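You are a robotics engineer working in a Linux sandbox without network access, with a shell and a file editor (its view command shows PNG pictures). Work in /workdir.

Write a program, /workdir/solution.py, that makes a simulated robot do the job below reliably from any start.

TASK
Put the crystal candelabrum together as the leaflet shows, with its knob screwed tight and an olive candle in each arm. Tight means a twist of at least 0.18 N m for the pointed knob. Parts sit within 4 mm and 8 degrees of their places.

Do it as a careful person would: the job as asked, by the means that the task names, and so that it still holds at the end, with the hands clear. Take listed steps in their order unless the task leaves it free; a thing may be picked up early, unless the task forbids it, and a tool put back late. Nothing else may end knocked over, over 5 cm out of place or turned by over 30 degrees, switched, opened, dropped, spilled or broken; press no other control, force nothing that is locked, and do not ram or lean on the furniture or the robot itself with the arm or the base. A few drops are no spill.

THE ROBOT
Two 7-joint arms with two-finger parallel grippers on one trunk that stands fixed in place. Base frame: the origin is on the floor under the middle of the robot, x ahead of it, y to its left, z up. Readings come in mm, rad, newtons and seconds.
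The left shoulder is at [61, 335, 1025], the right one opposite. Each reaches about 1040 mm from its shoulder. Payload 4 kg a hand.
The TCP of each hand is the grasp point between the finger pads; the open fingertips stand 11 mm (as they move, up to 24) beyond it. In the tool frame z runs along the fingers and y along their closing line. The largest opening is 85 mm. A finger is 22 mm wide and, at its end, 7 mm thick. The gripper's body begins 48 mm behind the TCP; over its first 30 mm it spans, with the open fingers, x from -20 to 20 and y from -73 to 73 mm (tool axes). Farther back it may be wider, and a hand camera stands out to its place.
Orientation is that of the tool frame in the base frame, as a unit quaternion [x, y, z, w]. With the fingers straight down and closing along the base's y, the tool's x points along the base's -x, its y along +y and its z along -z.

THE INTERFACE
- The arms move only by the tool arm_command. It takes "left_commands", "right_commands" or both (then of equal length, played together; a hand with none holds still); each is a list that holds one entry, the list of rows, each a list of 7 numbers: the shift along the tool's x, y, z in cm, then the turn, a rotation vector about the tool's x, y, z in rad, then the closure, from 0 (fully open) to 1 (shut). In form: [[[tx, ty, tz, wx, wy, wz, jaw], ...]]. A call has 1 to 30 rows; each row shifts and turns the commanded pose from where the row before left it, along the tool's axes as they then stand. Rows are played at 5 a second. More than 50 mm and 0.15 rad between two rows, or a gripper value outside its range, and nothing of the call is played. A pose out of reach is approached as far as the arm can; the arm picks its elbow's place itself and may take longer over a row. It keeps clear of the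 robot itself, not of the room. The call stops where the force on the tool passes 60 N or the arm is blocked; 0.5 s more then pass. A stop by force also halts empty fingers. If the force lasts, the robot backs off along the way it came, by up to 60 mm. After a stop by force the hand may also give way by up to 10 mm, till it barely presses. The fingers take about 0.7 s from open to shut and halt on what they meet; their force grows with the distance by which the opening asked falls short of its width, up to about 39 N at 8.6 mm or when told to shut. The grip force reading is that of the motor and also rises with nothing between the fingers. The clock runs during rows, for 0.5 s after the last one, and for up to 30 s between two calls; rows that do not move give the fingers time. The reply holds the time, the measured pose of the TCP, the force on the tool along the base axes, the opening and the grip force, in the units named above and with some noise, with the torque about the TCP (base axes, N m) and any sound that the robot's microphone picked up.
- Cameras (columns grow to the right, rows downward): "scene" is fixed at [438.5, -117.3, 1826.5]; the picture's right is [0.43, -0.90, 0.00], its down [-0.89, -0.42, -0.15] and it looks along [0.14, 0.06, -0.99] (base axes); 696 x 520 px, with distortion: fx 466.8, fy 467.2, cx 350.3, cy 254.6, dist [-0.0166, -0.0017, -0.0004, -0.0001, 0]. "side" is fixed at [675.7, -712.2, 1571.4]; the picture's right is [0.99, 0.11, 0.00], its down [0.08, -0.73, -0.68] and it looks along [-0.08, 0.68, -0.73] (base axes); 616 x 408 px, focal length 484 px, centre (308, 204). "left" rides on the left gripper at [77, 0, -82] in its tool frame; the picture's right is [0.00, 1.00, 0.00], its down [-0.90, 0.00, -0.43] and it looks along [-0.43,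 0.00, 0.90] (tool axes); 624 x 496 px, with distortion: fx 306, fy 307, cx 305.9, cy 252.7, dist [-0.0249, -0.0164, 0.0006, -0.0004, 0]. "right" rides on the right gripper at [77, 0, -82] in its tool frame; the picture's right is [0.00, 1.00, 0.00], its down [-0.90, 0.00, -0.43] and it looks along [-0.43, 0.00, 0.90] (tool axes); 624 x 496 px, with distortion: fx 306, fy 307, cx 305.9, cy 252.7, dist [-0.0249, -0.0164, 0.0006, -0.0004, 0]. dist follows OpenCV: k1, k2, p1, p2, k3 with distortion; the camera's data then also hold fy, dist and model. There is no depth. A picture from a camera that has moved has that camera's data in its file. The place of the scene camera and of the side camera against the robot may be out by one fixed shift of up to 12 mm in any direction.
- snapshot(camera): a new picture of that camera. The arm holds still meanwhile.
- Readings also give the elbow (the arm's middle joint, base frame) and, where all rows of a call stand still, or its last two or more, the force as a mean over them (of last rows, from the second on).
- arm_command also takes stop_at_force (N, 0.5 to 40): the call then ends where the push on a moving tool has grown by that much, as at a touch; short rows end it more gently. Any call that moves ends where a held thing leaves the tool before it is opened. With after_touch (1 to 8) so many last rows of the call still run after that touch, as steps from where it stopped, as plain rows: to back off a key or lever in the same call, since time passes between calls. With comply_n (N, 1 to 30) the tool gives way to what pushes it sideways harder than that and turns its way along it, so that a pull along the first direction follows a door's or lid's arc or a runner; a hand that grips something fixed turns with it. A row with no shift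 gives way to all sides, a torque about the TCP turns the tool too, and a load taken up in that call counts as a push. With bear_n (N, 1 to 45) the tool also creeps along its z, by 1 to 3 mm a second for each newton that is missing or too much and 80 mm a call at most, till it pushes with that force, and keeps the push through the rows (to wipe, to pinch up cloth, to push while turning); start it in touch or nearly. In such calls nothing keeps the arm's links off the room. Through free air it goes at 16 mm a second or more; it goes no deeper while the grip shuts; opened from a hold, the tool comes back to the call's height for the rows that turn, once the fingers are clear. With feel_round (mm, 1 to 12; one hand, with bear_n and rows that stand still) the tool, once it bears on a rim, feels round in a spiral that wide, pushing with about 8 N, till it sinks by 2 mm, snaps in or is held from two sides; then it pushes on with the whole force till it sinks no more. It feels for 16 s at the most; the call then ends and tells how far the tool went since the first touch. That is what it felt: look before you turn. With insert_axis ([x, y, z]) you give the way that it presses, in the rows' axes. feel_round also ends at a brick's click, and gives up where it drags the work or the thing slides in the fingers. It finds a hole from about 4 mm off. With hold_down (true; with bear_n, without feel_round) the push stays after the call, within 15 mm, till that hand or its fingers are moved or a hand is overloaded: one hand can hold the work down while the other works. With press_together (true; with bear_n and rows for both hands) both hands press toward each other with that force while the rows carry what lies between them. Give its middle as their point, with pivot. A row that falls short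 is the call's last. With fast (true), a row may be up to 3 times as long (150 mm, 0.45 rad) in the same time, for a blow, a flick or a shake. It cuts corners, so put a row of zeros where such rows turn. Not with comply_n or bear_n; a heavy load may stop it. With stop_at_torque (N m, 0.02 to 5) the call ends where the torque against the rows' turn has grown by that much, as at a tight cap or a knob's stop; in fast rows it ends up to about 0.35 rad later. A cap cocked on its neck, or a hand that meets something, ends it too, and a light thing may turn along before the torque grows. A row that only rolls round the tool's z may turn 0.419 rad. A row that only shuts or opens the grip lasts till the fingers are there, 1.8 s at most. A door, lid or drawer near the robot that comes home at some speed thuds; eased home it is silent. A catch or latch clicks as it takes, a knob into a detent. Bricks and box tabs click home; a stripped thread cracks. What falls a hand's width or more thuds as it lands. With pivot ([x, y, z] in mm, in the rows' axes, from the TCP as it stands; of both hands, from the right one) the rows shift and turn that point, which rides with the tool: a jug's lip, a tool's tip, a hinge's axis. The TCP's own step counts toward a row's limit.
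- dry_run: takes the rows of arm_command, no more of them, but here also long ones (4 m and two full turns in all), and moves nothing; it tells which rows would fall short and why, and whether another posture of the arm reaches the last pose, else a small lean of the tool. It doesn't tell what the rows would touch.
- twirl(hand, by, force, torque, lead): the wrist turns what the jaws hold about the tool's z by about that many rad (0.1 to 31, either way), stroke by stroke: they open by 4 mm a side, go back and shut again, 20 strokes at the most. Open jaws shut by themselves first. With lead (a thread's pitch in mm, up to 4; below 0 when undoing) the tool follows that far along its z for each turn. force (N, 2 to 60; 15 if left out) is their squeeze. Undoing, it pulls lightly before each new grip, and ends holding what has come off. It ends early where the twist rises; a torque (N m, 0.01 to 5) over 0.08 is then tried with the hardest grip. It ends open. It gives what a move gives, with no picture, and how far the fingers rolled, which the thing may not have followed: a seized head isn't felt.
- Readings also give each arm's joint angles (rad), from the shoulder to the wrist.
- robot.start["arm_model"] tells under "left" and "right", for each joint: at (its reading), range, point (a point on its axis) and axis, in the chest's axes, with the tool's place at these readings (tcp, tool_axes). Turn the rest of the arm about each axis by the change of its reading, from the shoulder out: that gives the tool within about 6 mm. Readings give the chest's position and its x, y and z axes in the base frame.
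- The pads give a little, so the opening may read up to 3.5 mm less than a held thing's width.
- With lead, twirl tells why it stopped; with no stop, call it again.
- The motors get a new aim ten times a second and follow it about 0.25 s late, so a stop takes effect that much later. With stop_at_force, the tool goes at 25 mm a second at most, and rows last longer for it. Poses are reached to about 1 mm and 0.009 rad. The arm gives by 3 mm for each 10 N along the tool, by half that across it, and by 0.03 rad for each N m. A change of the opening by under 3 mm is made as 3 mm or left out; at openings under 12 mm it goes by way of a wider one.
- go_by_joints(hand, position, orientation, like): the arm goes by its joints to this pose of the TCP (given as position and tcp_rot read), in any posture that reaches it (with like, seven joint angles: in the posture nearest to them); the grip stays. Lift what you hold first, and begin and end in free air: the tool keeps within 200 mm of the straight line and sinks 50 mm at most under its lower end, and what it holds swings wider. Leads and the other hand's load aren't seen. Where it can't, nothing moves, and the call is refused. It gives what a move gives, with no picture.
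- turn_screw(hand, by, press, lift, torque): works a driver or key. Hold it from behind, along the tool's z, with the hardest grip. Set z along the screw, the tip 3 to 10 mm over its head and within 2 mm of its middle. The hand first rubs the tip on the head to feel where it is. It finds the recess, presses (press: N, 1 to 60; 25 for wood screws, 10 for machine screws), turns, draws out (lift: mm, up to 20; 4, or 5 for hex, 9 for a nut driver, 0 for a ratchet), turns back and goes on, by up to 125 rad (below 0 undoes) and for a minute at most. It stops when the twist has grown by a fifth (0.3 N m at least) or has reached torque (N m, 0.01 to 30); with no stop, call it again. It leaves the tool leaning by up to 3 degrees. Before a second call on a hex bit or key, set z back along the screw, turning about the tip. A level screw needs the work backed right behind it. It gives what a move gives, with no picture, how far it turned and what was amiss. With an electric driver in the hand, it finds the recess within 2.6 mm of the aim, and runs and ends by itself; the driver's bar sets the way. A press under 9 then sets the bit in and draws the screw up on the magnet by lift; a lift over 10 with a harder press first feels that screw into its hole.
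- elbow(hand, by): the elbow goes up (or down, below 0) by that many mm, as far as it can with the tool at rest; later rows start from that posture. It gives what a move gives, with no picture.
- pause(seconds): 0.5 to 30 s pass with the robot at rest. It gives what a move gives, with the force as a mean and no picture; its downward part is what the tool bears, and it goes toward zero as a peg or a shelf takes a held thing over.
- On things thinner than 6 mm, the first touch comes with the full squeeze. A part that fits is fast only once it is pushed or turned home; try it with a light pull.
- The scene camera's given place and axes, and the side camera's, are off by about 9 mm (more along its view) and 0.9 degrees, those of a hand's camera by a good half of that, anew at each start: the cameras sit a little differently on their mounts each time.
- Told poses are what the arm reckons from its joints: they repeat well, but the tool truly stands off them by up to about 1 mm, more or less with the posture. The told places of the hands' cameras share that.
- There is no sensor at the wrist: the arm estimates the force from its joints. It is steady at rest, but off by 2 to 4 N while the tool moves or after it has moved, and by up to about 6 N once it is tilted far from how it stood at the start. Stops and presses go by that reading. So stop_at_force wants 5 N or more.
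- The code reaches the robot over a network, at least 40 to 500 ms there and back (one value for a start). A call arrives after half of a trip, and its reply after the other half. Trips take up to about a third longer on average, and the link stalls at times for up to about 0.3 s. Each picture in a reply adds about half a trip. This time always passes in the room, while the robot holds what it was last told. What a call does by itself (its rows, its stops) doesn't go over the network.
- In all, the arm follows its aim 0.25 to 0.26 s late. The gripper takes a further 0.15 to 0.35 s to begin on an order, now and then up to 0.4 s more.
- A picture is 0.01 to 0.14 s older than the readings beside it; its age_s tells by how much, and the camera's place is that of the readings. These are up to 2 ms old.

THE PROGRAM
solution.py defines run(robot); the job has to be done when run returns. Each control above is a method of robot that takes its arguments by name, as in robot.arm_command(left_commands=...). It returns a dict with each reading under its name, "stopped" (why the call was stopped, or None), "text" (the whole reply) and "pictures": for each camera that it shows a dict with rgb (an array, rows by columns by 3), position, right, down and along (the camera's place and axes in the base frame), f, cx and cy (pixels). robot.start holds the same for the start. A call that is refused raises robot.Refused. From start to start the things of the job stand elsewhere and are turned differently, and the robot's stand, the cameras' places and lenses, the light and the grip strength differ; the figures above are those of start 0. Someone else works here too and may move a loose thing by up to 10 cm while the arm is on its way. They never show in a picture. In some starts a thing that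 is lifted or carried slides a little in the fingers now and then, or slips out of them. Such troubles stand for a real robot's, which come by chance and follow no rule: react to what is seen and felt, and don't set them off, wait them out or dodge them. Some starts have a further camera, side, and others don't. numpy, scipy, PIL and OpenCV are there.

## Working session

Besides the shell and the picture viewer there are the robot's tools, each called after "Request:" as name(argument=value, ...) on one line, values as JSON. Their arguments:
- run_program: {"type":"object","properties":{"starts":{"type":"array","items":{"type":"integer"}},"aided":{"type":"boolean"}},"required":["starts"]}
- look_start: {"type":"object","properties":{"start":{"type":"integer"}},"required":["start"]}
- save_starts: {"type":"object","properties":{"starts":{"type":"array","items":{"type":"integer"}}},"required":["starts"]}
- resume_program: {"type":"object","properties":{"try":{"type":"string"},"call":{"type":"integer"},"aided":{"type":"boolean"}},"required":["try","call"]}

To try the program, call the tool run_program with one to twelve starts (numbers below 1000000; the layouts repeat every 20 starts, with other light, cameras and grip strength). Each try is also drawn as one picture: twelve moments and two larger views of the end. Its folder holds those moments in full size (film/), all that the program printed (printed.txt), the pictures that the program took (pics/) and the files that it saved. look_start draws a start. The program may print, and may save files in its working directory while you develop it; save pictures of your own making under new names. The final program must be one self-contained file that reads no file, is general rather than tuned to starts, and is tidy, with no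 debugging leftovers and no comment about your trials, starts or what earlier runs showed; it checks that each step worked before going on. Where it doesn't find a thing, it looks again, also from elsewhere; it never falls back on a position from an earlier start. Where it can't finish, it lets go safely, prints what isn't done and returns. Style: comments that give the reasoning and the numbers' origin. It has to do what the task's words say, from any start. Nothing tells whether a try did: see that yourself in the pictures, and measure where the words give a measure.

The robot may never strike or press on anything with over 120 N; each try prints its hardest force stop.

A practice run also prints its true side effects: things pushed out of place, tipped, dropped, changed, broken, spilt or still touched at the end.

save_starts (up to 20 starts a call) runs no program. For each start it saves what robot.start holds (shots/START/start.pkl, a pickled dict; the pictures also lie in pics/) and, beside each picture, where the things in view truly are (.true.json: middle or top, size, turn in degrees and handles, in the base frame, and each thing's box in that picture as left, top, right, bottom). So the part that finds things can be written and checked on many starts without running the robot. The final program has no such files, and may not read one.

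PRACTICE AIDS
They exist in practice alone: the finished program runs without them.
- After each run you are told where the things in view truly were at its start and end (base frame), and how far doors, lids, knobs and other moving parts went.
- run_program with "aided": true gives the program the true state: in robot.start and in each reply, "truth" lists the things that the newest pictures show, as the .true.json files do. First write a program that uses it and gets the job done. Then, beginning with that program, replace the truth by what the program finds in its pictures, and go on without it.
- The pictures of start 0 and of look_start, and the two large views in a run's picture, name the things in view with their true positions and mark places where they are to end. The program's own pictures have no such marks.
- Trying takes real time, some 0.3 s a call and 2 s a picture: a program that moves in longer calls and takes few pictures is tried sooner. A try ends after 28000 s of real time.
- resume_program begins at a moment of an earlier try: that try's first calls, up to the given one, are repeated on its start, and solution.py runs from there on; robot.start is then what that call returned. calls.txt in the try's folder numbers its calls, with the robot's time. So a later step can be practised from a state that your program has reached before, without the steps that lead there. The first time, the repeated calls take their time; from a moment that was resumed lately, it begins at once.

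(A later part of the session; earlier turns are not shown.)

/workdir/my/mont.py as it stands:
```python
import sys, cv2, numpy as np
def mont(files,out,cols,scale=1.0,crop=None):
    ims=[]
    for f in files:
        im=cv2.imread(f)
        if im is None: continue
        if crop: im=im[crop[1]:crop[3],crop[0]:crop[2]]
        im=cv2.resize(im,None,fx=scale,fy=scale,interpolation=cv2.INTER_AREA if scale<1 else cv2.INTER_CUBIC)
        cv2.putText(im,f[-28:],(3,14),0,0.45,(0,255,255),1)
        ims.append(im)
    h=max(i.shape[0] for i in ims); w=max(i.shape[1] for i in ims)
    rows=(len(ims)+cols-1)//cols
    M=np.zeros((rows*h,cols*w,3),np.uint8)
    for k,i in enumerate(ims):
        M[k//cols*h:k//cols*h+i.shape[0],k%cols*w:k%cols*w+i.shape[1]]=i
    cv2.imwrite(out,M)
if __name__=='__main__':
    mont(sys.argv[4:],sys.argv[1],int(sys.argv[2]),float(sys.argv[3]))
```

View /workdir/my/a.png

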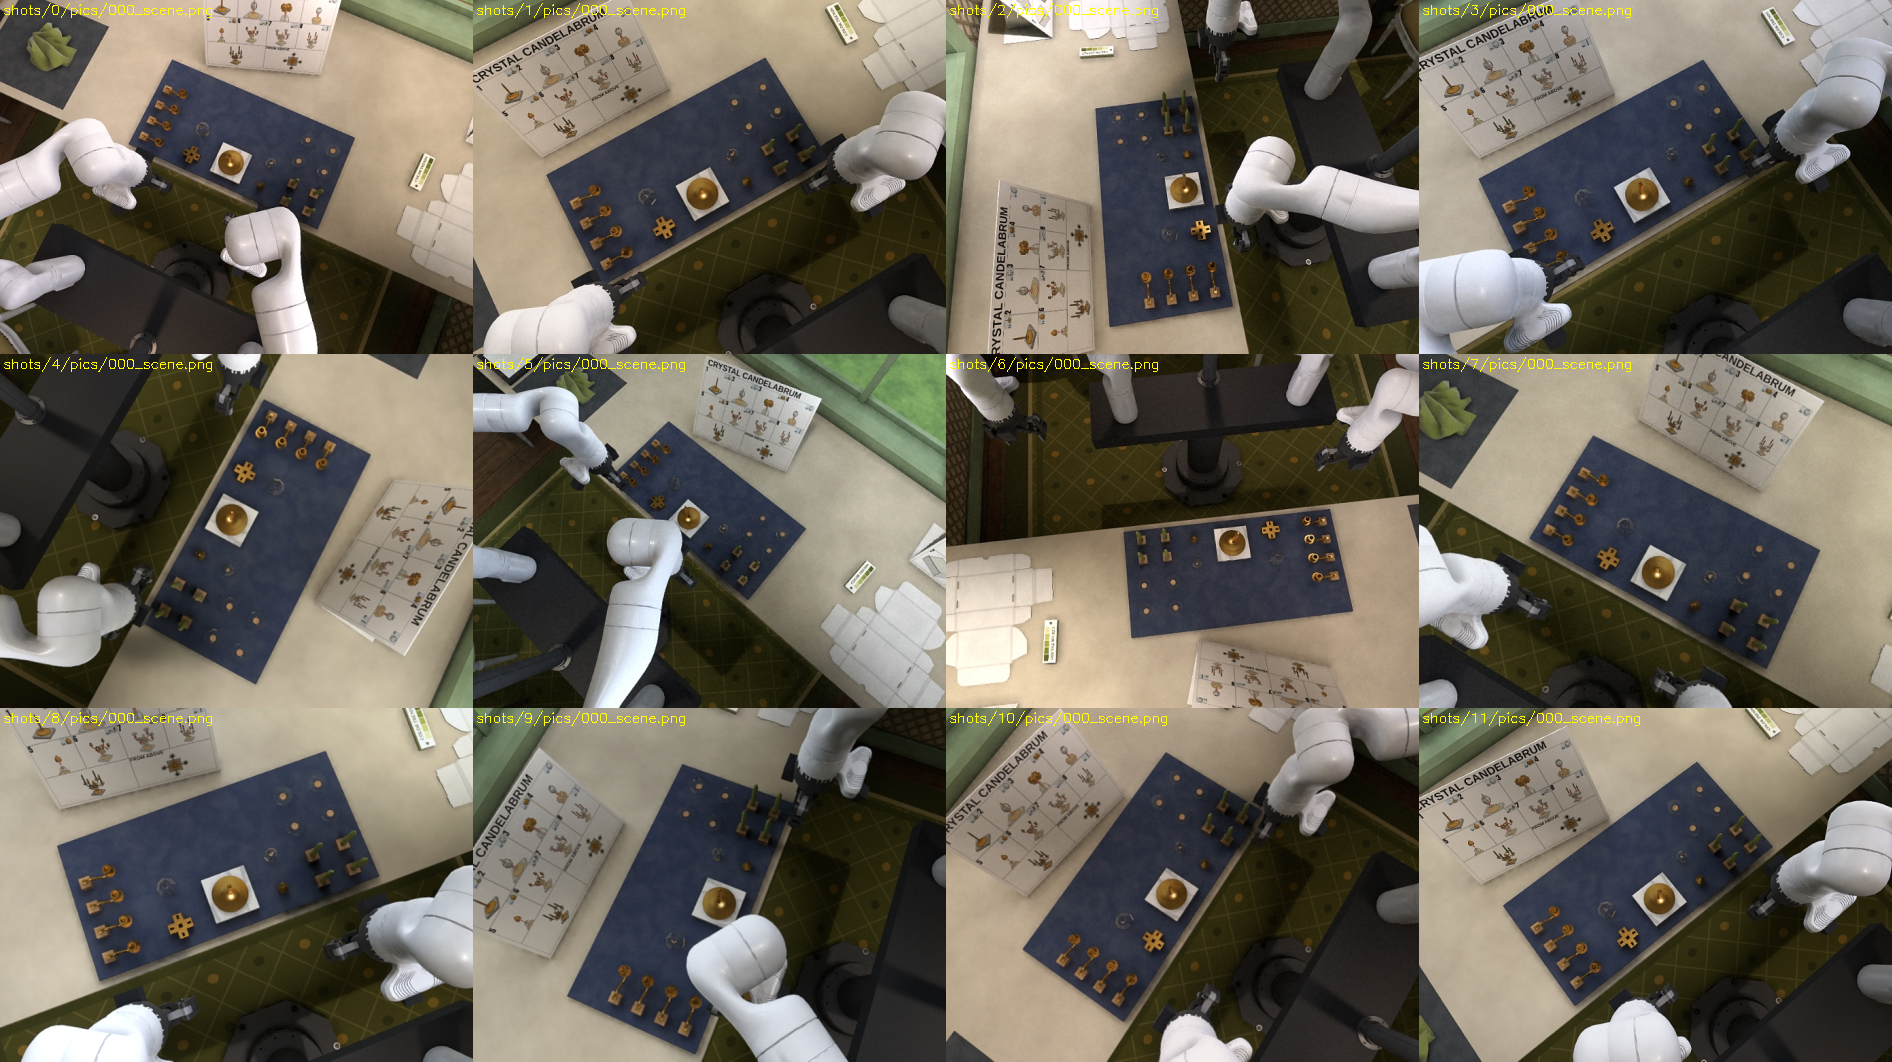

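```bash
cd /workdir && ls runs/011_start1 runs/011_start1/pics | head -150 | tr '\n' ' '; echo; head -c 6000 runs/011_start1/printed.txt
```

```text
runs/011_start1: calls.txt film film.png pics printed.txt solution.py  runs/011_start1/pics: 000_left.json 000_left.png 000_right.json 000_right.png 000_scene.json 000_scene.png 000_side.json 000_side.png 008_left.json 008_left.png 016_left.json 016_left.png 022_left.json 022_left.png 030_left.json 030_left.png 037_left.json 037_left.png 046_left.json 046_left.png 056_left.json 056_left.png 064_left.json 064_left.png 073_right.json 073_right.png 079_right.json 079_right.png 089_right.json 089_right.png 095_right.json 095_right.png 102_right.json 102_right.png 112_right.json 112_right.png 121_right.json 121_right.png 131_right.json 131_right.png 139_left.json 139_left.png 146_left.json 146_left.png 154_left.json 154_left.png 160_left.json 160_left.png 166_left.json 166_left.png 176_left.json 176_left.png 184_left.json 184_left.png 189_left.json 189_left.png 196_left.json 196_left.png 206_left.json 206_left.png 212_left.json 212_left.png 217_left.json 217_left.png 224_left.json 224_left.png 234_left.json 234_left.png 243_left.json 243_left.png 248_left.json 248_left.png 256_right.json 256_right.png 266_right.json 266_right.png 274_right.json 274_right.png 281_right.json 281_right.png 287_right.json 287_right.png 295_right.json 295_right.png 304_right.json 304_right.png 310_right.json 310_right.png 317_right.json 317_right.png 322_right.json 322_right.png 330_right.json 330_right.png 337_right.json 337_right.png 343_right.json 343_right.png 348_right.json 348_right.png 356_right.json 356_right.png 362_right.json 362_right.png 368_right.json 368_right.png 377_right.json 377_right.png 386_right.json 386_right.png 397_right.json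 397_right.png 403_right.json 403_right.png 411_right.json 411_right.png 419_right.json 419_right.png 426_right.json 426_right.png 432_right.json 432_right.png 438_right.json 438_right.png 446_right.json 446_right.png 453_right.json 453_right.png 459_right.json 459_right.png 468_right.json 468_right.png 476_right.json 476_right.png 483_right.json 483_right.png 
== large 0.0
   pre large off [0. 0. 0.] -90.0 0 gap 66.4 
grip 44.4 29.0 F [-1.5 -0.6  1.8]
   lift large off [-0.2 -0.9 -0.1] -90.0 0 gap 44.4 
   over large off [-0.7 -1.4 -0.1] -90.0 0 gap 44.4 
   stopped stopped in row 15 (left hand): the force on the tool changed by as much as was asked; the commanded pose now l
l go [600.1  -7.8 811.7] err [0.1 0.3 4.3] [0. 0. 0.] F [-1.1 -1.1  1.2] gap 44.4 t 40.0
   done large off [ 0.3 -0.3  0. ] -90.0 0 gap 66.0 
== hub 44.1
   pre hub off [0. 0. 0.] -90.0 0 gap 76.0 
grip 58.0 28.4 F [-3.2  0.7  1.6]
   lift hub off [-0.1 -1.  -0.6] -90.0 0 gap 58.0 
   over hub off [-0.4 -1.3 -0.3] -90.0 0 gap 58.0 
   stopped stopped in row 23 (left hand): the force on the tool changed by as much as was asked; the commanded pose now l
l go [599.6  -9.7 852.9] err [-0.2  0.7 17.7] [0. 0. 0.] F [ 2.  -1.8 -2.2] gap 58.0 t 79.7
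    ['the left tool went since the first touch: [0.1, 0.7, 0.0]']
feel [ -0.1  -0.1 -13.3] [599.3  -9.1 857.3] F [ 5.7 -2.   6.2] 97.8
l go [580.2  -8.7 898. ] err [-4.4 -0.3 -5.2] [-0.   0.  -0.5] F [-0.9 -1.3  1. ] gap 75.6 t 102.5
   done hub off [-0.7 -0.3  0. ] -92.0 0 gap 75.6 
== small 2.1
   pre small off [0. 0. 0.] -90.0 0 gap 52.4 
grip 30.4 28.0 F [ 0.   0.1 -1.6]
   lift small off [-0.9  0.5 -1.1] -90.0 0 gap 30.4 
   over small off [-0.5  0.7 -0.9] -90.0 0 gap 30.4 
   stopped stopped in row 20 (right hand): the force on the tool changed by as much as was asked; the commanded pose now 
r go [600.9 -11.3 880.3] err [ 0.5 -0.2  4.5] [0.1 0.1 0. ] F [-1.6  0.7 -1.8] gap 30.4 t 141.3
   done small off [0.3 0.7 0. ] -90.0 0 gap 51.6 
== knob 145.6
   pre knob off [0. 0. 0.] -90.0 0 gap 45.6 
grip 26.4 28.4 F [ 0.3  1.1 -2.5]
   lift knob off [-0.3  1.  -0.3] -90.0 0 gap 26.4 
   over knob off [-0.3  1.1  0.4] -89.0 0 gap 26.4 
   stopped stopped in row 5 (right hand): the force on the tool changed by as much as was asked; the commanded pose now l
r go [604.7  -9.7 922.5] err [ 1.  -0.9  0.8] [ 0.1 -0.1  0.2] F [-1.   0.5 -1.9] gap 26.4 t 179.6
twirl [': 15.184', 'strokes: 6'] [605.3 -10.4 921. ] 241.9
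twirl [': 12.741', 'strokes: 5'] [605.5 -10.4 919.9] 301.8
twirl [': 10.28', 'strokes: 6', 'stopped: the twist at the wrist rose to the torque asked for'] [605.  -10.7 919.9] 368.2
   done knob off [ 0.3 -0.3 -6. ] -119.0 0 gap 39.2 !!!!
== arm 106.5
   pre arm off [0. 0. 0.] -90.0 3 gap 41.6 
grip 20.8 28.3 F [ 0.4  3.6 -2. ]
   lift arm off [-0.4  0.4  1.2] -90.0 3 gap 20.8 
   over arm off [ 0.  -1.  -0.1] 0.0 0 gap 20.8 
l go [692.2  -1.5 905.1] err [0.3 0.3 3. ] [-0.1  0.1  0.1] F [-0.1  0.5  3.9] gap 20.8 t 408.6
   done arm off [ 0.8 -1.3 -2. ] -1.0 2 gap 42.0 
== arm 412.5
   pre arm off [0. 0. 0.] -90.0 3 gap 42.0 
grip 20.8 28.6 F [-2.   0.1  1.7]
   lift arm off [0.4 0.5 1.3] -90.0 3 gap 20.8 
   over arm off [-0.1 -0.8  0.1] -91.0 0 gap 20.8 
   stopped stopped in row 10 (left hand): the force on the tool changed by as much as was asked; the commanded pose now l
l go [596.5 -97.2 905.1] err [-0.7  0.1  2.7] [ 0.3 -0.1  0.2] F [-2.3 -0.5  3.8] gap 20.8 t 450.7
   done arm off [-1.7 -1.8 -2. ] -91.0 2 gap 42.0 
== arm 454.6
   pre arm off [0. 0. 0.] -90.0 3 gap 42.0 
grip 20.8 28.7 F [-0.2  2.   0.9]
   lift arm off [0.3 0.9 1. ] -90.0 3 gap 20.8 
   over arm off [0.1 0.  0.1] 90.0 0 gap 20.8 
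   stopped stopped in row 10 (left hand): the force on the tool changed by as much as was asked; the commanded pose now l
l go [604.7  77.8 903.5] err [ 0.3 -0.1  3.5] [0.1 0.1 0.2] F [-0.7  3.6  1.1] gap 20.8 t 491.4
   done arm off [ 1.3  0.2 -2. ] 89.0 2 gap 42.0 
== arm 495.5
   pre arm off [0. 0. 0.] -90.0 3 gap 42.0 
grip 20.8 28.3 F [-0.8  1.8 -0.1]
   lift arm off [-1.2 -0.1  0.4] -90.0 3 gap 20.8 
   over arm off [-0.6  0.1 -0.4] -180.0 0 gap 20.8 
   stopped stopped in row 10 (left hand): the force on the tool changed by as much as was asked; the commanded pose now l
l go [517.2  -9.7 903.5] err [-0.2 -0.1  3.7] [ 0.1 -0.1  0.1] F [-1.2 -0.9  1. ] gap 20.8 t 537.3
   done arm off [-1.2  0.7 -2. ] 179.0 2 gap 42.0 
== ring 374.7
   pre ring off [0. 0. 0.] -90.0 0 gap 66.0 
grip 45.6 28.4 F [-1.2  1.  -0.7]
   lift ring off [ 0.   1.  -0.8] -91.0 0 gap 45.6 
   over ring off [-0.4  1.2 -0.7] -91.0 0 gap 45.6 
   stopped stopped in row 5 (right hand): the force on the tool changed by as much as was asked; the commanded pose now l
r go [684.9 -11.6 900.9] err [ 0.8  0.8 29.8] [0. 0. 0.] F [-1.5  1.6 -0.9] gap 45.6 t 582.6
   stopped stopped in row 2 (right hand): it sank and bears again, or is held from two sides; the commanded pose is now t
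    ['the right tool went since the first touch: [2.4, 0.5, -24.7]']
feel [  2.3  -0.2 -25.8] [688.  -11.  904.9] F [-2.9 -0.9 -0.1] 590.2
   done ring off [ 1.8 -1.3  0. ] -94.0 2 gap 66.4 
== ring 594.1
   pre ring off [0. 0. 0.] -90.0 0 gap 66.4 
grip 46.0 28.8 F [-2.   1.4 -1.6]
   lift ring off [-0.5  0.7 -0.3] -90.0 0 gap 46.0 
   over ring off [-0.8  1.1 -0.4] -62.0 1 gap 45.6 
   stopped stopped in row 6 (right hand): the force on the tool changed by as much as was asked; the commanded pose now l
r go [599.4  72.5 900.9] err [-0.3 -0.2 26.5] [-0.1  0.2 -0.1] F [-1.3  0.8 -4.1] gap 45.2 t 629.3
    ['the right tool went since the first touch: [0.8, 0.6, -1.5]']
feel [  1.4   1.3 -23.5] [600.5  73.6 903.9] F [-1.2  0.5  6.9] 648.1
r go [593.   65.5 933.2] err [-2.2 -0.  -6.2] [-0.2  0.2 -1.5] F [-1.3  1.1 -0.8] gap 66.4 t 653.0
   done ring off [1.3 1.2 0. ] -64.0 2 gap 66.4 
== ring 653.0
   pre ring off [0. 0. 0.] -90.0 0 gap 66.0 
grip 48.0 28.1 F [-0.7  0.1 -1.9]
   lift ring off [-0.6 -0.1 -0.2] -90.0 1 gap 48.0 
   over ring off [-0.7  0.2  0. ] -91.0 1 gap 48.0 
   stopped stopped in row 6 (right hand): the force on the tool changed by as much as was asked; the commanded pose now l
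r go [604.7 -97.2 898.5] err [ 0.5  0.2 27.7] [0. 0. 0.] F [-0.3  0.3 -2.3] gap 48.0 t 682.5
   stopped stopped in row 2 (right hand): it sank and bears again, or is held from two sides; the comman
```

```bash
cd /workdir && tail -c 3800 runs/011_start1/printed.txt; python3 -c "
import sys; sys.path.insert(0,'my')
from mont import mont
P='runs/011_start1/pics/'
mont([P+n+'.png' for n in ['008_left','022_left','037_left','056_left','073_right','089_right','102_right','121_right','154_left']],'my/a.png',3,1.0)
"
```

```text
done ring off [-0.7 -1.8  0. ] -91.0 3 gap 66.0 
== ring 695.4
   pre ring off [0. 0. 0.] -90.0 0 gap 66.0 
grip 48.0 28.2 F [ 0.1  2.2 -3.7]
   lift ring off [ 0.1 -0.1  0. ] -90.0 1 gap 48.0 
   over ring off [-1.   0.2  0.1] -91.0 1 gap 48.0 
r go [517.2  -9.7 898.5] err [-0.5  0.6  3.5] [ 0.1 -0.3  0. ] F [0.3 0.8 2.7] gap 48.0 t 726.9
   done ring off [-1.2  0.7  0. ] -91.0 2 gap 66.0 
== olive 731.2
   pre olive off [ 0.   0.  -0.5] -90.0 0 gap 36.0 
grip 12.8 28.6 F [ 0.1  1.6 -2.4]
   lift olive off [ 0.4  1.2 -0.8] -90.0 0 gap 12.8 
r go [ 690.1  -15.3 1120. ] err [-25.5 -58.5  -2.5] [ -0.1   0.2 -17.9] F [-0.6  0.7 -2.5] gap 12.8 t 761.8
r go [ 690.1  -15.3 1014.9] err [ 16.5 -10.9   0.5] [ -0.1   0.2 -17.9] F [-3.4  2.1 -2.2] gap 12.8 t 767.6
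   over olive off [ 2.3  0.6 -0. ] -18.0 1 gap 12.8 
r go [ 687.8  -15.9 1014.9] err [3.5 4.8 0.2] [ -0.    0.1 -15.4] F [-3.4  1.  -1.7] gap 12.8 t 773.1
   stopped stopped in row 7 (right hand): the force on the tool changed by as much as was asked; the commanded pose now l
r go [687.8 -15.9 982.9] err [ 2.   2.3 23. ] [ 0.1 -0.7  2.5] F [-2.   1.8  0. ] gap 12.8 t 775.3
    ['the right tool went since the first touch: [0.4, -1.6, -1.6]']
feel [ 0.9 -1.3 -1.7] [ 690.7  -14.9 1004.2] F [0.2 2.3 7. ] 792.7
    ['heard: thud']
r go [ 676.8  -34.1 1043.8] err [ 0.5 -1.3 -5.8] [-0.2 -0.1  2.1] F [-1.5  0.4 -3.3] gap 35.6 t 797.9
   done olive off [-115.2 -130.3 -194.5] 159.0 90 gap 35.6 !!!!
== olive 797.9
r go [ 677.3  -35.4 1090. ] err [  0.3  -1.  -20.1] [ 0.2  0.2 -0.5] F [-0.7  1.8 -2. ] gap 35.6 t 799.5
   pre olive off [ 0.   0.  -0.5] -90.0 0 gap 35.6 
grip 12.8 29.0 F [ 0.5  0.5 -1.2]
   lift olive off [-0.   0.4  0.2] -90.0 0 gap 12.8 
   over olive off [0.1 1.2 1. ] -60.0 0 gap 12.8 
   stopped stopped in row 7 (right hand): the force on the tool changed by as much as was asked; the commanded pose now l
r go [598.8  76.8 982.9] err [-0.7  0.2 22.2] [ 0.2 -0.6 -0.3] F [-1.9  2.   0.5] gap 12.8 t 832.1
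   stopped stopped in row 2 (right hand): it sank and bears again, or is held from two sides; the commanded pose is now t
    ['the right tool went since the first touch: [-0.6, -0.5, -20.5]']
feel [ -0.7   0.  -21. ] [597.4  77.  984.1] F [-2.1 -0.1  0.1] 851.0
   done olive off [ 0.3  3.2 -1.5] -63.0 2 gap 35.6 !!!!
== olive 855.3
   pre olive off [ 0.   0.  -0.5] -90.0 0 gap 35.6 
grip 12.8 29.2 F [-1.8 -0.2 -1.2]
   lift olive off [0.7 0.7 0.2] -90.0 1 gap 12.8 
   over olive off [ 0.   1.4 -0.5] -30.0 0 gap 12.8 
   stopped stopped in row 6 (right hand): the force on the tool changed by as much as was asked; the commanded pose now l
r go [ 600.1 -101.1  982.9] err [-0.4 -0.1 23.7] [0.3 0.4 0.4] F [-2.2  1.8  3.1] gap 12.8 t 888.2
    ['the right tool went since the first touch: [0.4, 0.7, -1.3]']
feel [ 0.6  1.  -1.9] [ 600.3 -100.2 1004.7] F [-2.2 -1.2  7.2] 905.5
    ['heard: thud']
r go [ 582.5 -114.1 1044.8] err [-0.4 -0.6 -5. ] [-0.2  0.2  0.2] F [-1.8 -0.6 -3.3] gap 35.6 t 910.5
   done olive off [  2.3 178.2  -1.5] -63.0 2 gap 35.6 !!!!
== olive 910.5
   pre olive off [ 0.   0.  -0.5] -90.0 0 gap 35.6 
grip 12.8 29.0 F [ 1.7  2.2 -1.3]
   lift olive off [ 0.2  1.1 -0.8] -90.0 0 gap 12.8 
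   over olive off [-0.3  0.7 -0.7] -60.0 0 gap 12.8 
   stopped stopped in row 6 (right hand): the force on the tool changed by as much as was asked; the commanded pose now l
r go [511.3 -10.7 982.9] err [-0.5  0.3 23.9] [-0.1 -0.2  0.3] F [ 0.1 -1.2 -2.3] gap 12.8 t 946.7
    ['the right tool went since the first touch: [1.2, -1.6, -0.5]']
feel [ 1.6 -2.1 -1.6] [ 512.4  -12.5 1005.2] F [-1.9  3.   5.9] 964.1
    ['heard: thud']
r go [ 490.1  -16.5 1045.3] err [-0.1 -1.5 -4.6] [0.  0.  0.4] F [-1.3  1.3 -1.5] gap 35.6 t 969.2
   done olive off [89.8 90.7 -1.5] -63.0 2 gap 35.6 !!!!
```

View /workdir/my/a.png

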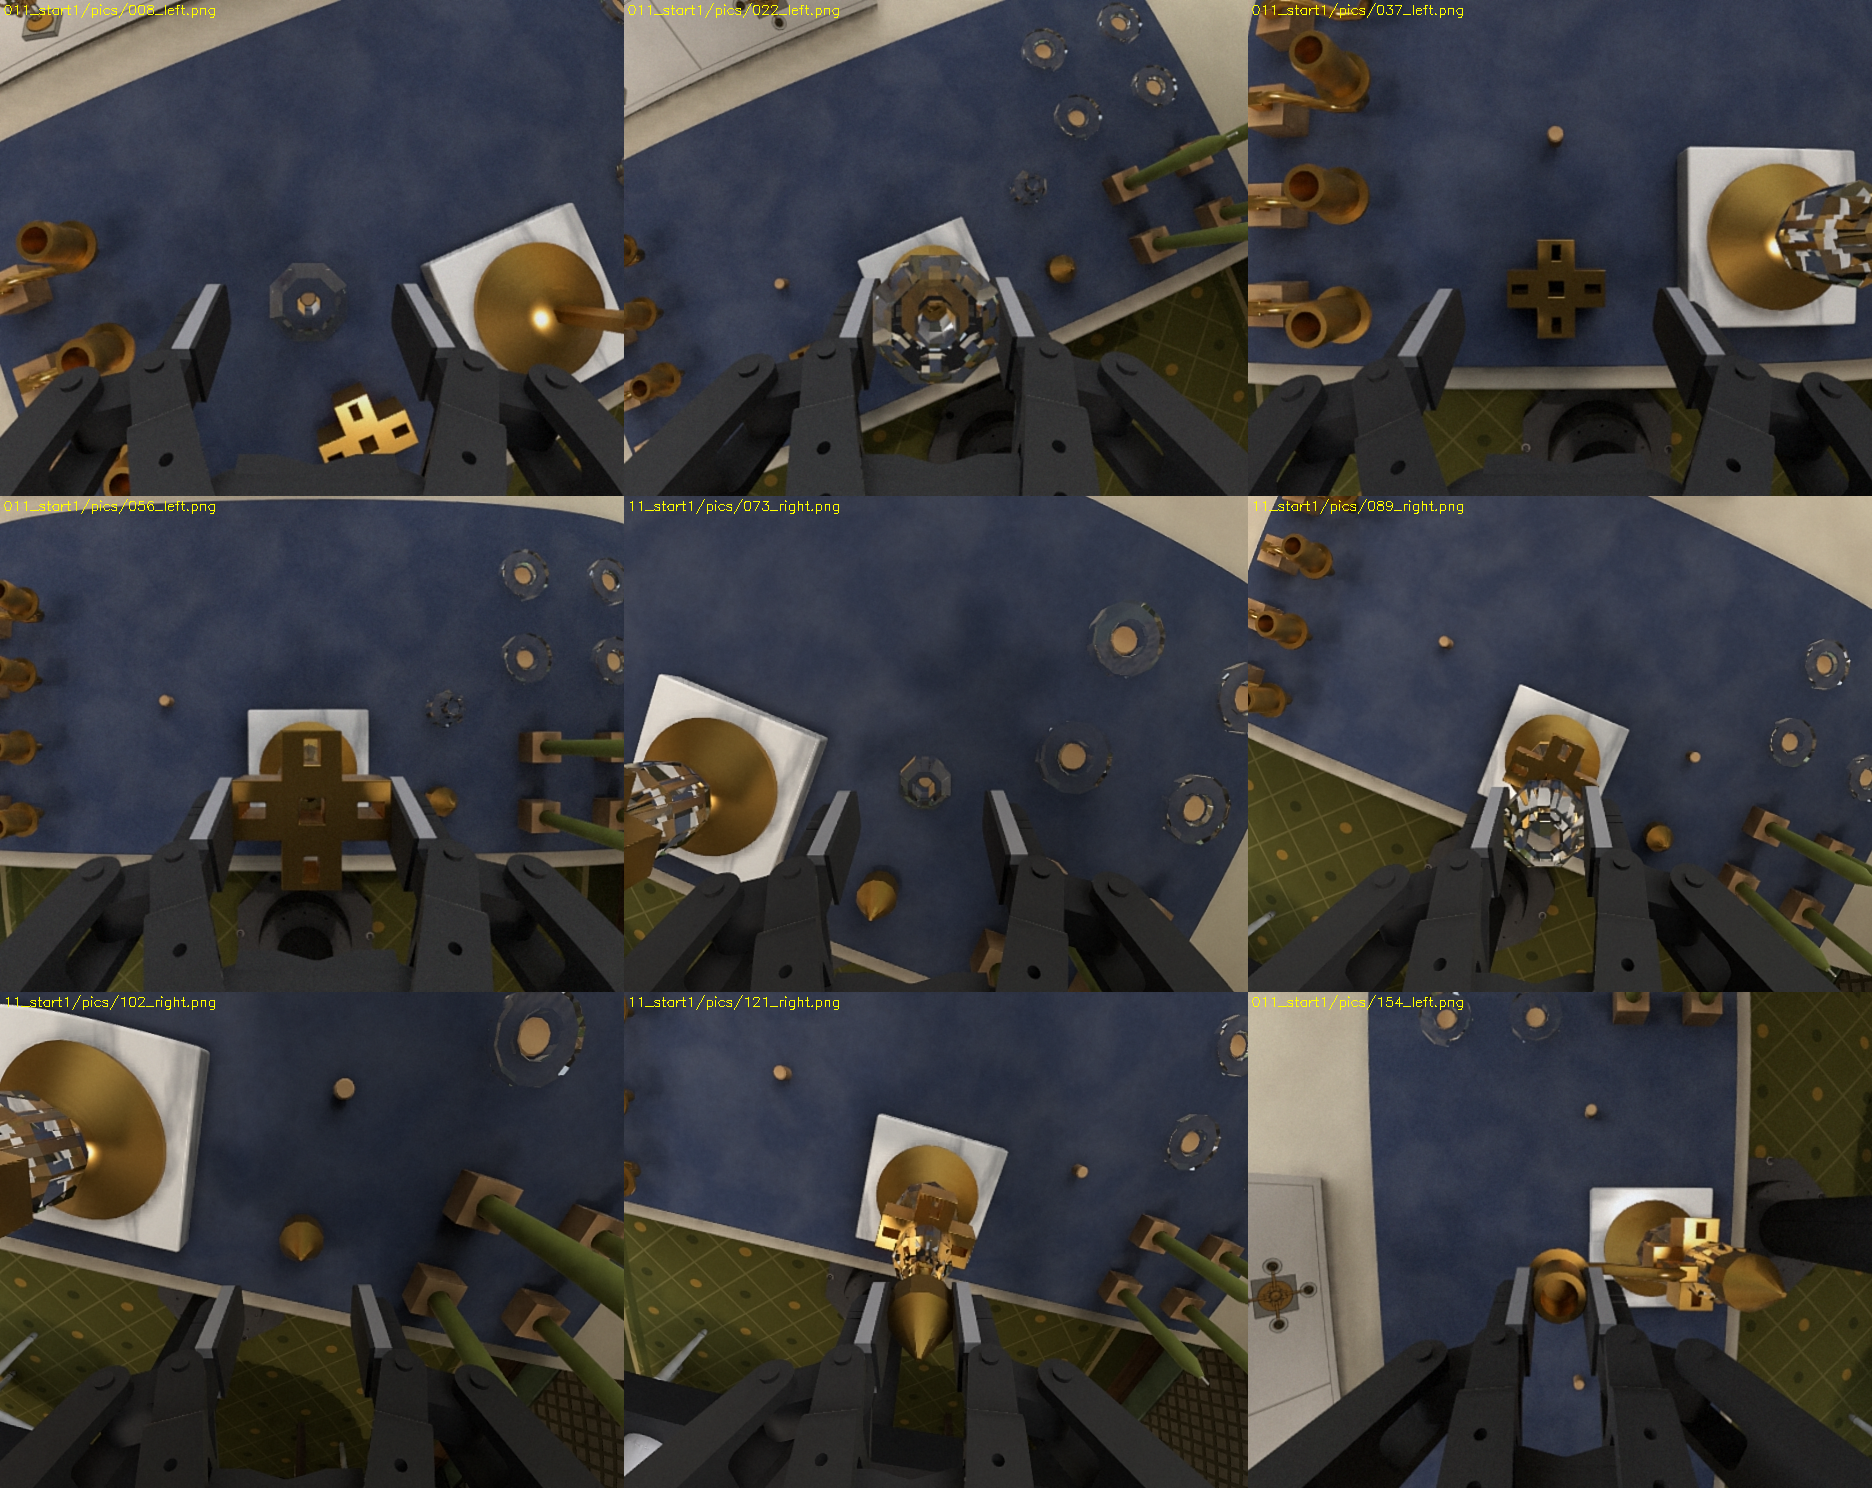

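```bash
cd /workdir && cp solution.py my/aided_full.py && cat > solution.py <<'EOF'
import numpy as np
from scipy.spatial.transform import Rotation
DOWN = np.diag([-1.0, 1.0, -1.0])
def attitude(yaw, tilt=0.0, lean=0.0):
    return Rotation.from_euler("ZYX", [yaw, tilt, lean], degrees=True).as_matrix() @ DOWN
class Hand:
    def __init__(self, robot, side):
        self.robot, self.side, self.jaw = robot, side, 0.0
        self.p = np.array(robot.start[side + "_position"], float)
        R = Rotation.from_quat(robot.start[side + "_tcp_rot"]).as_matrix()
        self.a = Rotation.from_matrix(R @ DOWN).as_euler("ZYX", degrees=True)
    def rows(self, p, a, n=0):
        p, a = np.array(p, float), np.array(a, float)
        n = max(n, int(max(np.linalg.norm(p - self.p) / 45, np.linalg.norm(a - self.a) / 8)) + 1)
        out = []
        for i in range(n):
            R0, R1 = (attitude(*(self.a + (a - self.a) * k / n)) for k in (i, i + 1))
            out.append([*map(float, R0.T @ (p - self.p) / n / 10), *map(float, Rotation.from_matrix(R0.T @ R1).as_rotvec()), self.jaw])
        self.p, self.a = p, a
        return out
def run(robot):
    L, R = Hand(robot, "left"), Hand(robot, "right")
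    for x, y, z, yaw, tilt, gap in ((430,170,1080,0,-25,85),(600,200,1000,90,25,85),(540,150,1000,180,25,85),(690,260,1000,180,25,66),(620,200,1000,270,-20,42),(600,150,960,225,0,21)):
        L.jaw = R.jaw = max(0.0, 1 - gap / 85.3) if gap < 85 else 0.0
        a, b = L.rows((x, y, z), (yaw, tilt, 0)), R.rows((x, -y, z), (-yaw, tilt, 0))
        n = max(len(a), len(b)) + 2
        a += [[0.] * 6 + [L.jaw]] * (n - len(a)); b += [[0.] * 6 + [R.jaw]] * (n - len(b))
        r = robot.arm_command(left_commands=[a], right_commands=[b])
        print(r["time"], r["stopped"], r["left_position"], r["right_position"], r["left_finger_gap"], r["right_finger_gap"])
        robot.snapshot(camera="left"); robot.snapshot(camera="right")
EOF
```

```text
(no output)
```

Request:
run_program(starts=[22,23,24,25], aided=true)

```text
start 22: the program ran to its end; ended at 17 s after 18 calls; force stops 0; side effects: none; picture: runs/012_start22/film.png
truly, at the start (base frame, mm): large crystal bead middle [670.0, 125.0, 771.0], turned -90.0 degrees; small crystal bead middle [660.0, -135.0, 763.0], turned -90.0 degrees; slotted hub middle [575.0, 125.0, 756.0], turned -90.0 degrees; candle arm middle [751.0, 266.0, 781.0], turned -90.0 degrees; candle arm middle [689.0, 266.0, 781.0], turned -90.0 degrees; candle arm middle [627.0, 266.0, 781.0], turned -90.0 degrees; candle arm middle [565.0, 266.0, 781.0], turned -90.0 degrees; crystal drip ring middle [710.0, -220.0, 750.0], turned -90.0 degrees; crystal drip ring middle [710.0, -315.0, 750.0], turned -90.0 degrees; crystal drip ring middle [792.0, -220.0, 750.0], turned -90.0 degrees; crystal drip ring middle [792.0, -315.0, 750.0], turned -90.0 degrees; olive candle middle [560.0, -230.0, 807.0], turned -90.0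 degrees; olive candle middle [560.0, -310.0, 807.0], turned -90.0 degrees; olive candle middle [625.0, -230.0, 807.0], turned -90.0 degrees; olive candle middle [625.0, -310.0, 807.0], turned -90.0 degrees; pointed knob middle [575.0, -135.0, 763.0], turned -90.0 degrees
truly, at the end (base frame, mm): large crystal bead middle [670.0, 125.0, 771.0], turned -90.0 degrees; small crystal bead middle [660.0, -135.0, 763.0], turned -90.0 degrees; slotted hub middle [575.0, 125.0, 756.0], turned -90.0 degrees; candle arm middle [751.0, 266.0, 781.0], turned -90.0 degrees; candle arm middle [689.0, 266.0, 781.0], turned -90.0 degrees; candle arm middle [627.0, 266.0, 781.0], turned -90.0 degrees; candle arm middle [565.0, 266.0, 781.0], turned -90.0 degrees; crystal drip ring middle [710.0, -220.0, 750.0], turned -90.0 degrees; crystal drip ring middle [710.0, -315.0, 750.0], turned -90.0 degrees; crystal drip ring middle [792.0, -220.0, 750.0], turned -90.0 degrees; crystal drip ring middle [792.0, -315.0, 750.0], turned -90.0 degrees; olive candle middle [560.0, -230.0, 807.0], turned -90.0 degrees; olive candle middle [560.0, -310.0, 807.0], turned -90.0 degrees; olive candle middle [625.0, -230.0, 807.0], turned -90.0 degrees; olive candle middle [625.0, -310.0, 807.0], turned -90.0 degrees; pointed knob middle [575.0, -135.0, 763.0], turned -90.0 degrees
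3.5 None [429.9, 169.7, 1080.0] [430.3, -170.2, 1079.5] 85.2 85.2
6.3 None [508.8, 183.6, 1042.9] [494.2, -182.6, 1048.5] 85.2 85.2
8.1 None [502.1, 185.7, 1041.0] [493.4, -184.0, 1048.5] 85.2 85.2
10.3 None [501.7, 150.0, 1028.6] [491.0, -179.4, 1045.3] 66.4 66.4
12.5 None [500.8, 156.4, 1031.6] [491.1, -181.2, 1045.2] 42.4 42.4
16.0 None [544.5, 172.8, 982.0] [535.8, -186.8, 995.4] 21.2 21.2

start 23: the program ran to its end; ended at 21 s after 18 calls; force stops 0; side effects: none; picture: runs/012_start23/film.png
truly, at the start (base frame, mm): large crystal bead middle [670.0, 125.0, 771.0], turned -90.0 degrees; small crystal bead middle [660.0, -135.0, 763.0], turned -90.0 degrees; slotted hub middle [575.0, 125.0, 756.0], turned -90.0 degrees; candle arm middle [751.0, 266.0, 781.0], turned -90.0 degrees; candle arm middle [689.0, 266.0, 781.0], turned -90.0 degrees; candle arm middle [627.0, 266.0, 781.0], turned -90.0 degrees; candle arm middle [565.0, 266.0, 781.0], turned -90.0 degrees; crystal drip ring middle [710.0, -220.0, 750.0], turned -90.0 degrees; crystal drip ring middle [710.0, -315.0, 750.0], turned -90.0 degrees; crystal drip ring middle [792.0, -220.0, 750.0], turned -90.0 degrees; crystal drip ring middle [792.0, -315.0, 750.0], turned -90.0 degrees; olive candle middle [560.0, -230.0, 807.0], turned -90.0 degrees; olive candle middle [560.0, -310.0, 807.0], turned -90.0 degrees; olive candle middle [625.0, -230.0, 807.0], turned -90.0 degrees; olive candle middle [625.0, -310.0, 807.0], turned -90.0 degrees; pointed knob middle [575.0, -135.0, 763.0], turned -90.0 degrees
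truly, at the end (base frame, mm): large crystal bead middle [670.0, 125.0, 771.0], turned -90.0 degrees; small crystal bead middle [660.0, -135.0, 763.0], turned -90.0 degrees; slotted hub middle [575.0, 125.0, 756.0], turned -90.0 degrees; candle arm middle [751.0, 266.0, 781.0], turned -90.0 degrees; candle arm middle [689.0, 266.0, 781.0], turned -90.0 degrees; candle arm middle [627.0, 266.0, 781.0], turned -90.0 degrees; candle arm middle [565.0, 266.0, 781.0], turned -90.0 degrees; crystal drip ring middle [710.0, -220.0, 750.0], turned -90.0 degrees; crystal drip ring middle [710.0, -315.0, 750.0], turned -90.0 degrees; crystal drip ring middle [792.0, -220.0, 750.0], turned -90.0 degrees; crystal drip ring middle [792.0, -315.0, 750.0], turned -90.0 degrees; olive candle middle [560.0, -230.0, 807.0], turned -90.0 degrees; olive candle middle [560.0, -310.0, 807.0], turned -90.0 degrees; olive candle middle [625.0, -230.0, 807.0], turned -90.0 degrees; olive candle middle [625.0, -310.0, 807.0], turned -90.0 degrees; pointed knob middle [575.0, -135.0, 763.0], turned -90.0 degrees
1.9 None [430.2, 170.2, 1079.6] [429.7, -169.7, 1080.5] 85.1 85.1
6.2 None [600.0, 199.8, 999.6] [599.9, -200.1, 1000.1] 85.1 85.1
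10.3 None [540.3, 149.9, 1000.4] [540.1, -149.9, 1000.3] 85.1 85.1
13.1 None [690.2, 259.6, 999.7] [690.1, -259.6, 999.5] 66.6 66.6
17.4 None [620.4, 200.1, 999.9] [620.0, -200.0, 1000.4] 42.2 42.2
20.4 None [600.0, 149.6, 959.8] [600.3, -149.7, 960.6] 21.1 21.1

start 24: the program ran to its end; ended at 24 s after 18 calls; force stops 0; side effects: none; picture: runs/012_start24/film.png
truly, at the start (base frame, mm): large crystal bead middle [670.0, 125.0, 771.0], turned -90.0 degrees; small crystal bead middle [660.0, -135.0, 763.0], turned -90.0 degrees; slotted hub middle [575.0, 125.0, 756.0], turned -90.0 degrees; candle arm middle [751.0, 266.0, 781.0], turned -90.0 degrees; candle arm middle [689.0, 266.0, 781.0], turned -90.0 degrees; candle arm middle [627.0, 266.0, 781.0], turned -90.0 degrees; candle arm middle [565.0, 266.0, 781.0], turned -90.0 degrees; crystal drip ring middle [710.0, -220.0, 750.0], turned -90.0 degrees; crystal drip ring middle [710.0, -315.0, 750.0], turned -90.0 degrees; crystal drip ring middle [792.0, -220.0, 750.0], turned -90.0 degrees; crystal drip ring middle [792.0, -315.0, 750.0], turned -90.0 degrees; olive candle middle [560.0, -230.0, 807.0], turned -90.0 degrees; olive candle middle [560.0, -310.0, 807.0], turned -90.0 degrees; olive candle middle [625.0, -230.0, 807.0], turned -90.0 degrees; olive candle middle [625.0, -310.0, 807.0], turned -90.0 degrees; pointed knob middle [575.0, -135.0, 763.0], turned -90.0 degrees
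truly, at the end (base frame, mm): large crystal bead middle [670.0, 125.0, 771.0], turned -90.0 degrees; small crystal bead middle [660.0, -135.0, 763.0], turned -90.0 degrees; slotted hub middle [575.0, 125.0, 756.0], turned -90.0 degrees; candle arm middle [751.0, 266.0, 781.0], turned -90.0 degrees; candle arm middle [689.0, 266.0, 781.0], turned -90.0 degrees; candle arm middle [627.0, 266.0, 781.0], turned -90.0 degrees; candle arm middle [565.0, 266.0, 781.0], turned -90.0 degrees; crystal drip ring middle [710.0, -220.0, 750.0], turned -90.0 degrees; crystal drip ring middle [710.0, -315.0, 750.0], turned -90.0 degrees; crystal drip ring middle [792.0, -220.0, 750.0], turned -90.0 degrees; crystal drip ring middle [792.0, -315.0, 750.0], turned -90.0 degrees; olive candle middle [560.0, -230.0, 807.0], turned -90.0 degrees; olive candle middle [560.0, -310.0, 807.0], turned -90.0 degrees; olive candle middle [625.0, -230.0, 807.0], turned -90.0 degrees; olive candle middle [625.0, -310.0, 807.0], turned -90.0 degrees; pointed knob middle [575.0, -135.0, 763.0], turned -90.0 degrees
2.0 None [429.6, 169.9, 1080.0] [430.8, -169.7, 1080.8] 85.0 85.0
7.2 None [600.2, 200.2, 1000.2] [600.4, -200.5, 1000.2] 85.0 85.0
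11.8 None [540.3, 149.9, 1001.1] [540.5, -149.7, 1000.3] 85.0 85.0
14.9 None [690.0, 260.0, 1000.4] [690.2, -260.0, 1000.1] 66.3 66.3
19.7 None [620.3, 200.2, 1000.2] [620.0, -200.2, 1000.5] 42.5 42.5
23.2 None [600.6, 149.7, 960.9] [600.2, -150.0, 960.7] 21.1 21.1

start 25: the program ran to its end; ended at 22 s after 18 calls; force stops 0; side effects: none; picture: runs/012_start25/film.png
truly, at the start (base frame, mm): large crystal bead middle [670.0, 125.0, 771.0], turned -90.0 degrees; small crystal bead middle [660.0, -135.0, 763.0], turned -90.0 degrees; slotted hub middle [575.0, 125.0, 756.0], turned -90.0 degrees; candle arm middle [751.0, 266.0, 781.0], turned -90.0 degrees; candle arm middle [689.0, 266.0, 781.0], turned -90.0 degrees; candle arm middle [627.0, 266.0, 781.0], turned -90.0 degrees; candle arm middle [565.0, 266.0, 781.0], turned -90.0 degrees; crystal drip ring middle [710.0, -220.0, 750.0], turned -90.0 degrees; crystal drip ring middle [710.0, -315.0, 750.0], turned -90.0 degrees; crystal drip ring middle [792.0, -220.0, 750.0], turned -90.0 degrees; crystal drip ring middle [792.0, -315.0, 750.0], turned -90.0 degrees; olive candle middle [560.0, -230.0, 807.0], turned -90.0 degrees; olive candle middle [560.0, -310.0, 807.0], turned -90.0 degrees; olive candle middle [625.0, -230.0, 807.0], turned -90.0 degrees; olive candle middle [625.0, -310.0, 807.0], turned -90.0 degrees; pointed knob middle [575.0, -135.0, 763.0], turned -90.0 degrees
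truly, at the end (base frame, mm): large crystal bead middle [670.0, 125.0, 771.0], turned -90.0 degrees; small crystal bead middle [660.0, -135.0, 763.0], turned -90.0 degrees; slotted hub middle [575.0, 125.0, 756.0], turned -90.0 degrees; candle arm middle [751.0, 266.0, 781.0], turned -90.0 degrees; candle arm middle [689.0, 266.0, 781.0], turned -90.0 degrees; candle arm middle [627.0, 266.0, 781.0], turned -90.0 degrees; candle arm middle [565.0, 266.0, 781.0], turned -90.0 degrees; crystal drip ring middle [710.0, -220.0, 750.0], turned -90.0 degrees; crystal drip ring middle [710.0, -315.0, 750.0], turned -90.0 degrees; crystal drip ring middle [792.0, -220.0, 750.0], turned -90.0 degrees; crystal drip ring middle [792.0, -315.0, 750.0], turned -90.0 degrees; olive candle middle [560.0, -230.0, 807.0], turned -90.0 degrees; olive candle middle [560.0, -310.0, 807.0], turned -90.0 degrees; olive candle middle [625.0, -230.0, 807.0], turned -90.0 degrees; olive candle middle [625.0, -310.0, 807.0], turned -90.0 degrees; pointed knob middle [575.0, -135.0, 763.0], turned -90.0 degrees
1.9 None [429.3, 170.4, 1080.2] [430.0, -170.4, 1080.1] 85.1 85.1
6.4 None [599.7, 200.1, 1000.3] [600.2, -200.6, 999.9] 85.1 85.1
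10.8 None [540.2, 150.3, 1000.8] [540.3, -149.9, 1000.6] 85.1 85.1
13.7 None [689.9, 260.3, 1000.3] [690.6, -260.0, 999.7] 66.4 66.0
18.2 None [619.9, 200.3, 1000.2] [620.1, -200.6, 1000.4] 42.5 42.5
21.5 None [599.7, 149.6, 960.5] [599.9, -149.6, 960.3] 21.1 21.1
```

```bash
cd /workdir; ls runs; for d in runs/01[2-5]*; do ls -l --time-style=full-iso $d/pics | awk '{print $7,$9}' | sed -n '2p;$p'; done
```

```text
002_start1
003_start0
004_start0
005_start0
006_start0
007_start0
008_start0
009_start0
010_start0
011_start1
012_start22
012_start23
012_start24
012_start25
00:00:00.000000000 000_left.json
00:00:00.000000000 020_right.png
00:00:00.000000000 000_left.json
00:00:00.000000000 021_right.png
00:00:00.000000000 000_left.json
00:00:00.000000000 021_right.png
00:00:00.000000000 000_left.json
00:00:00.000000000 021_right.png
```

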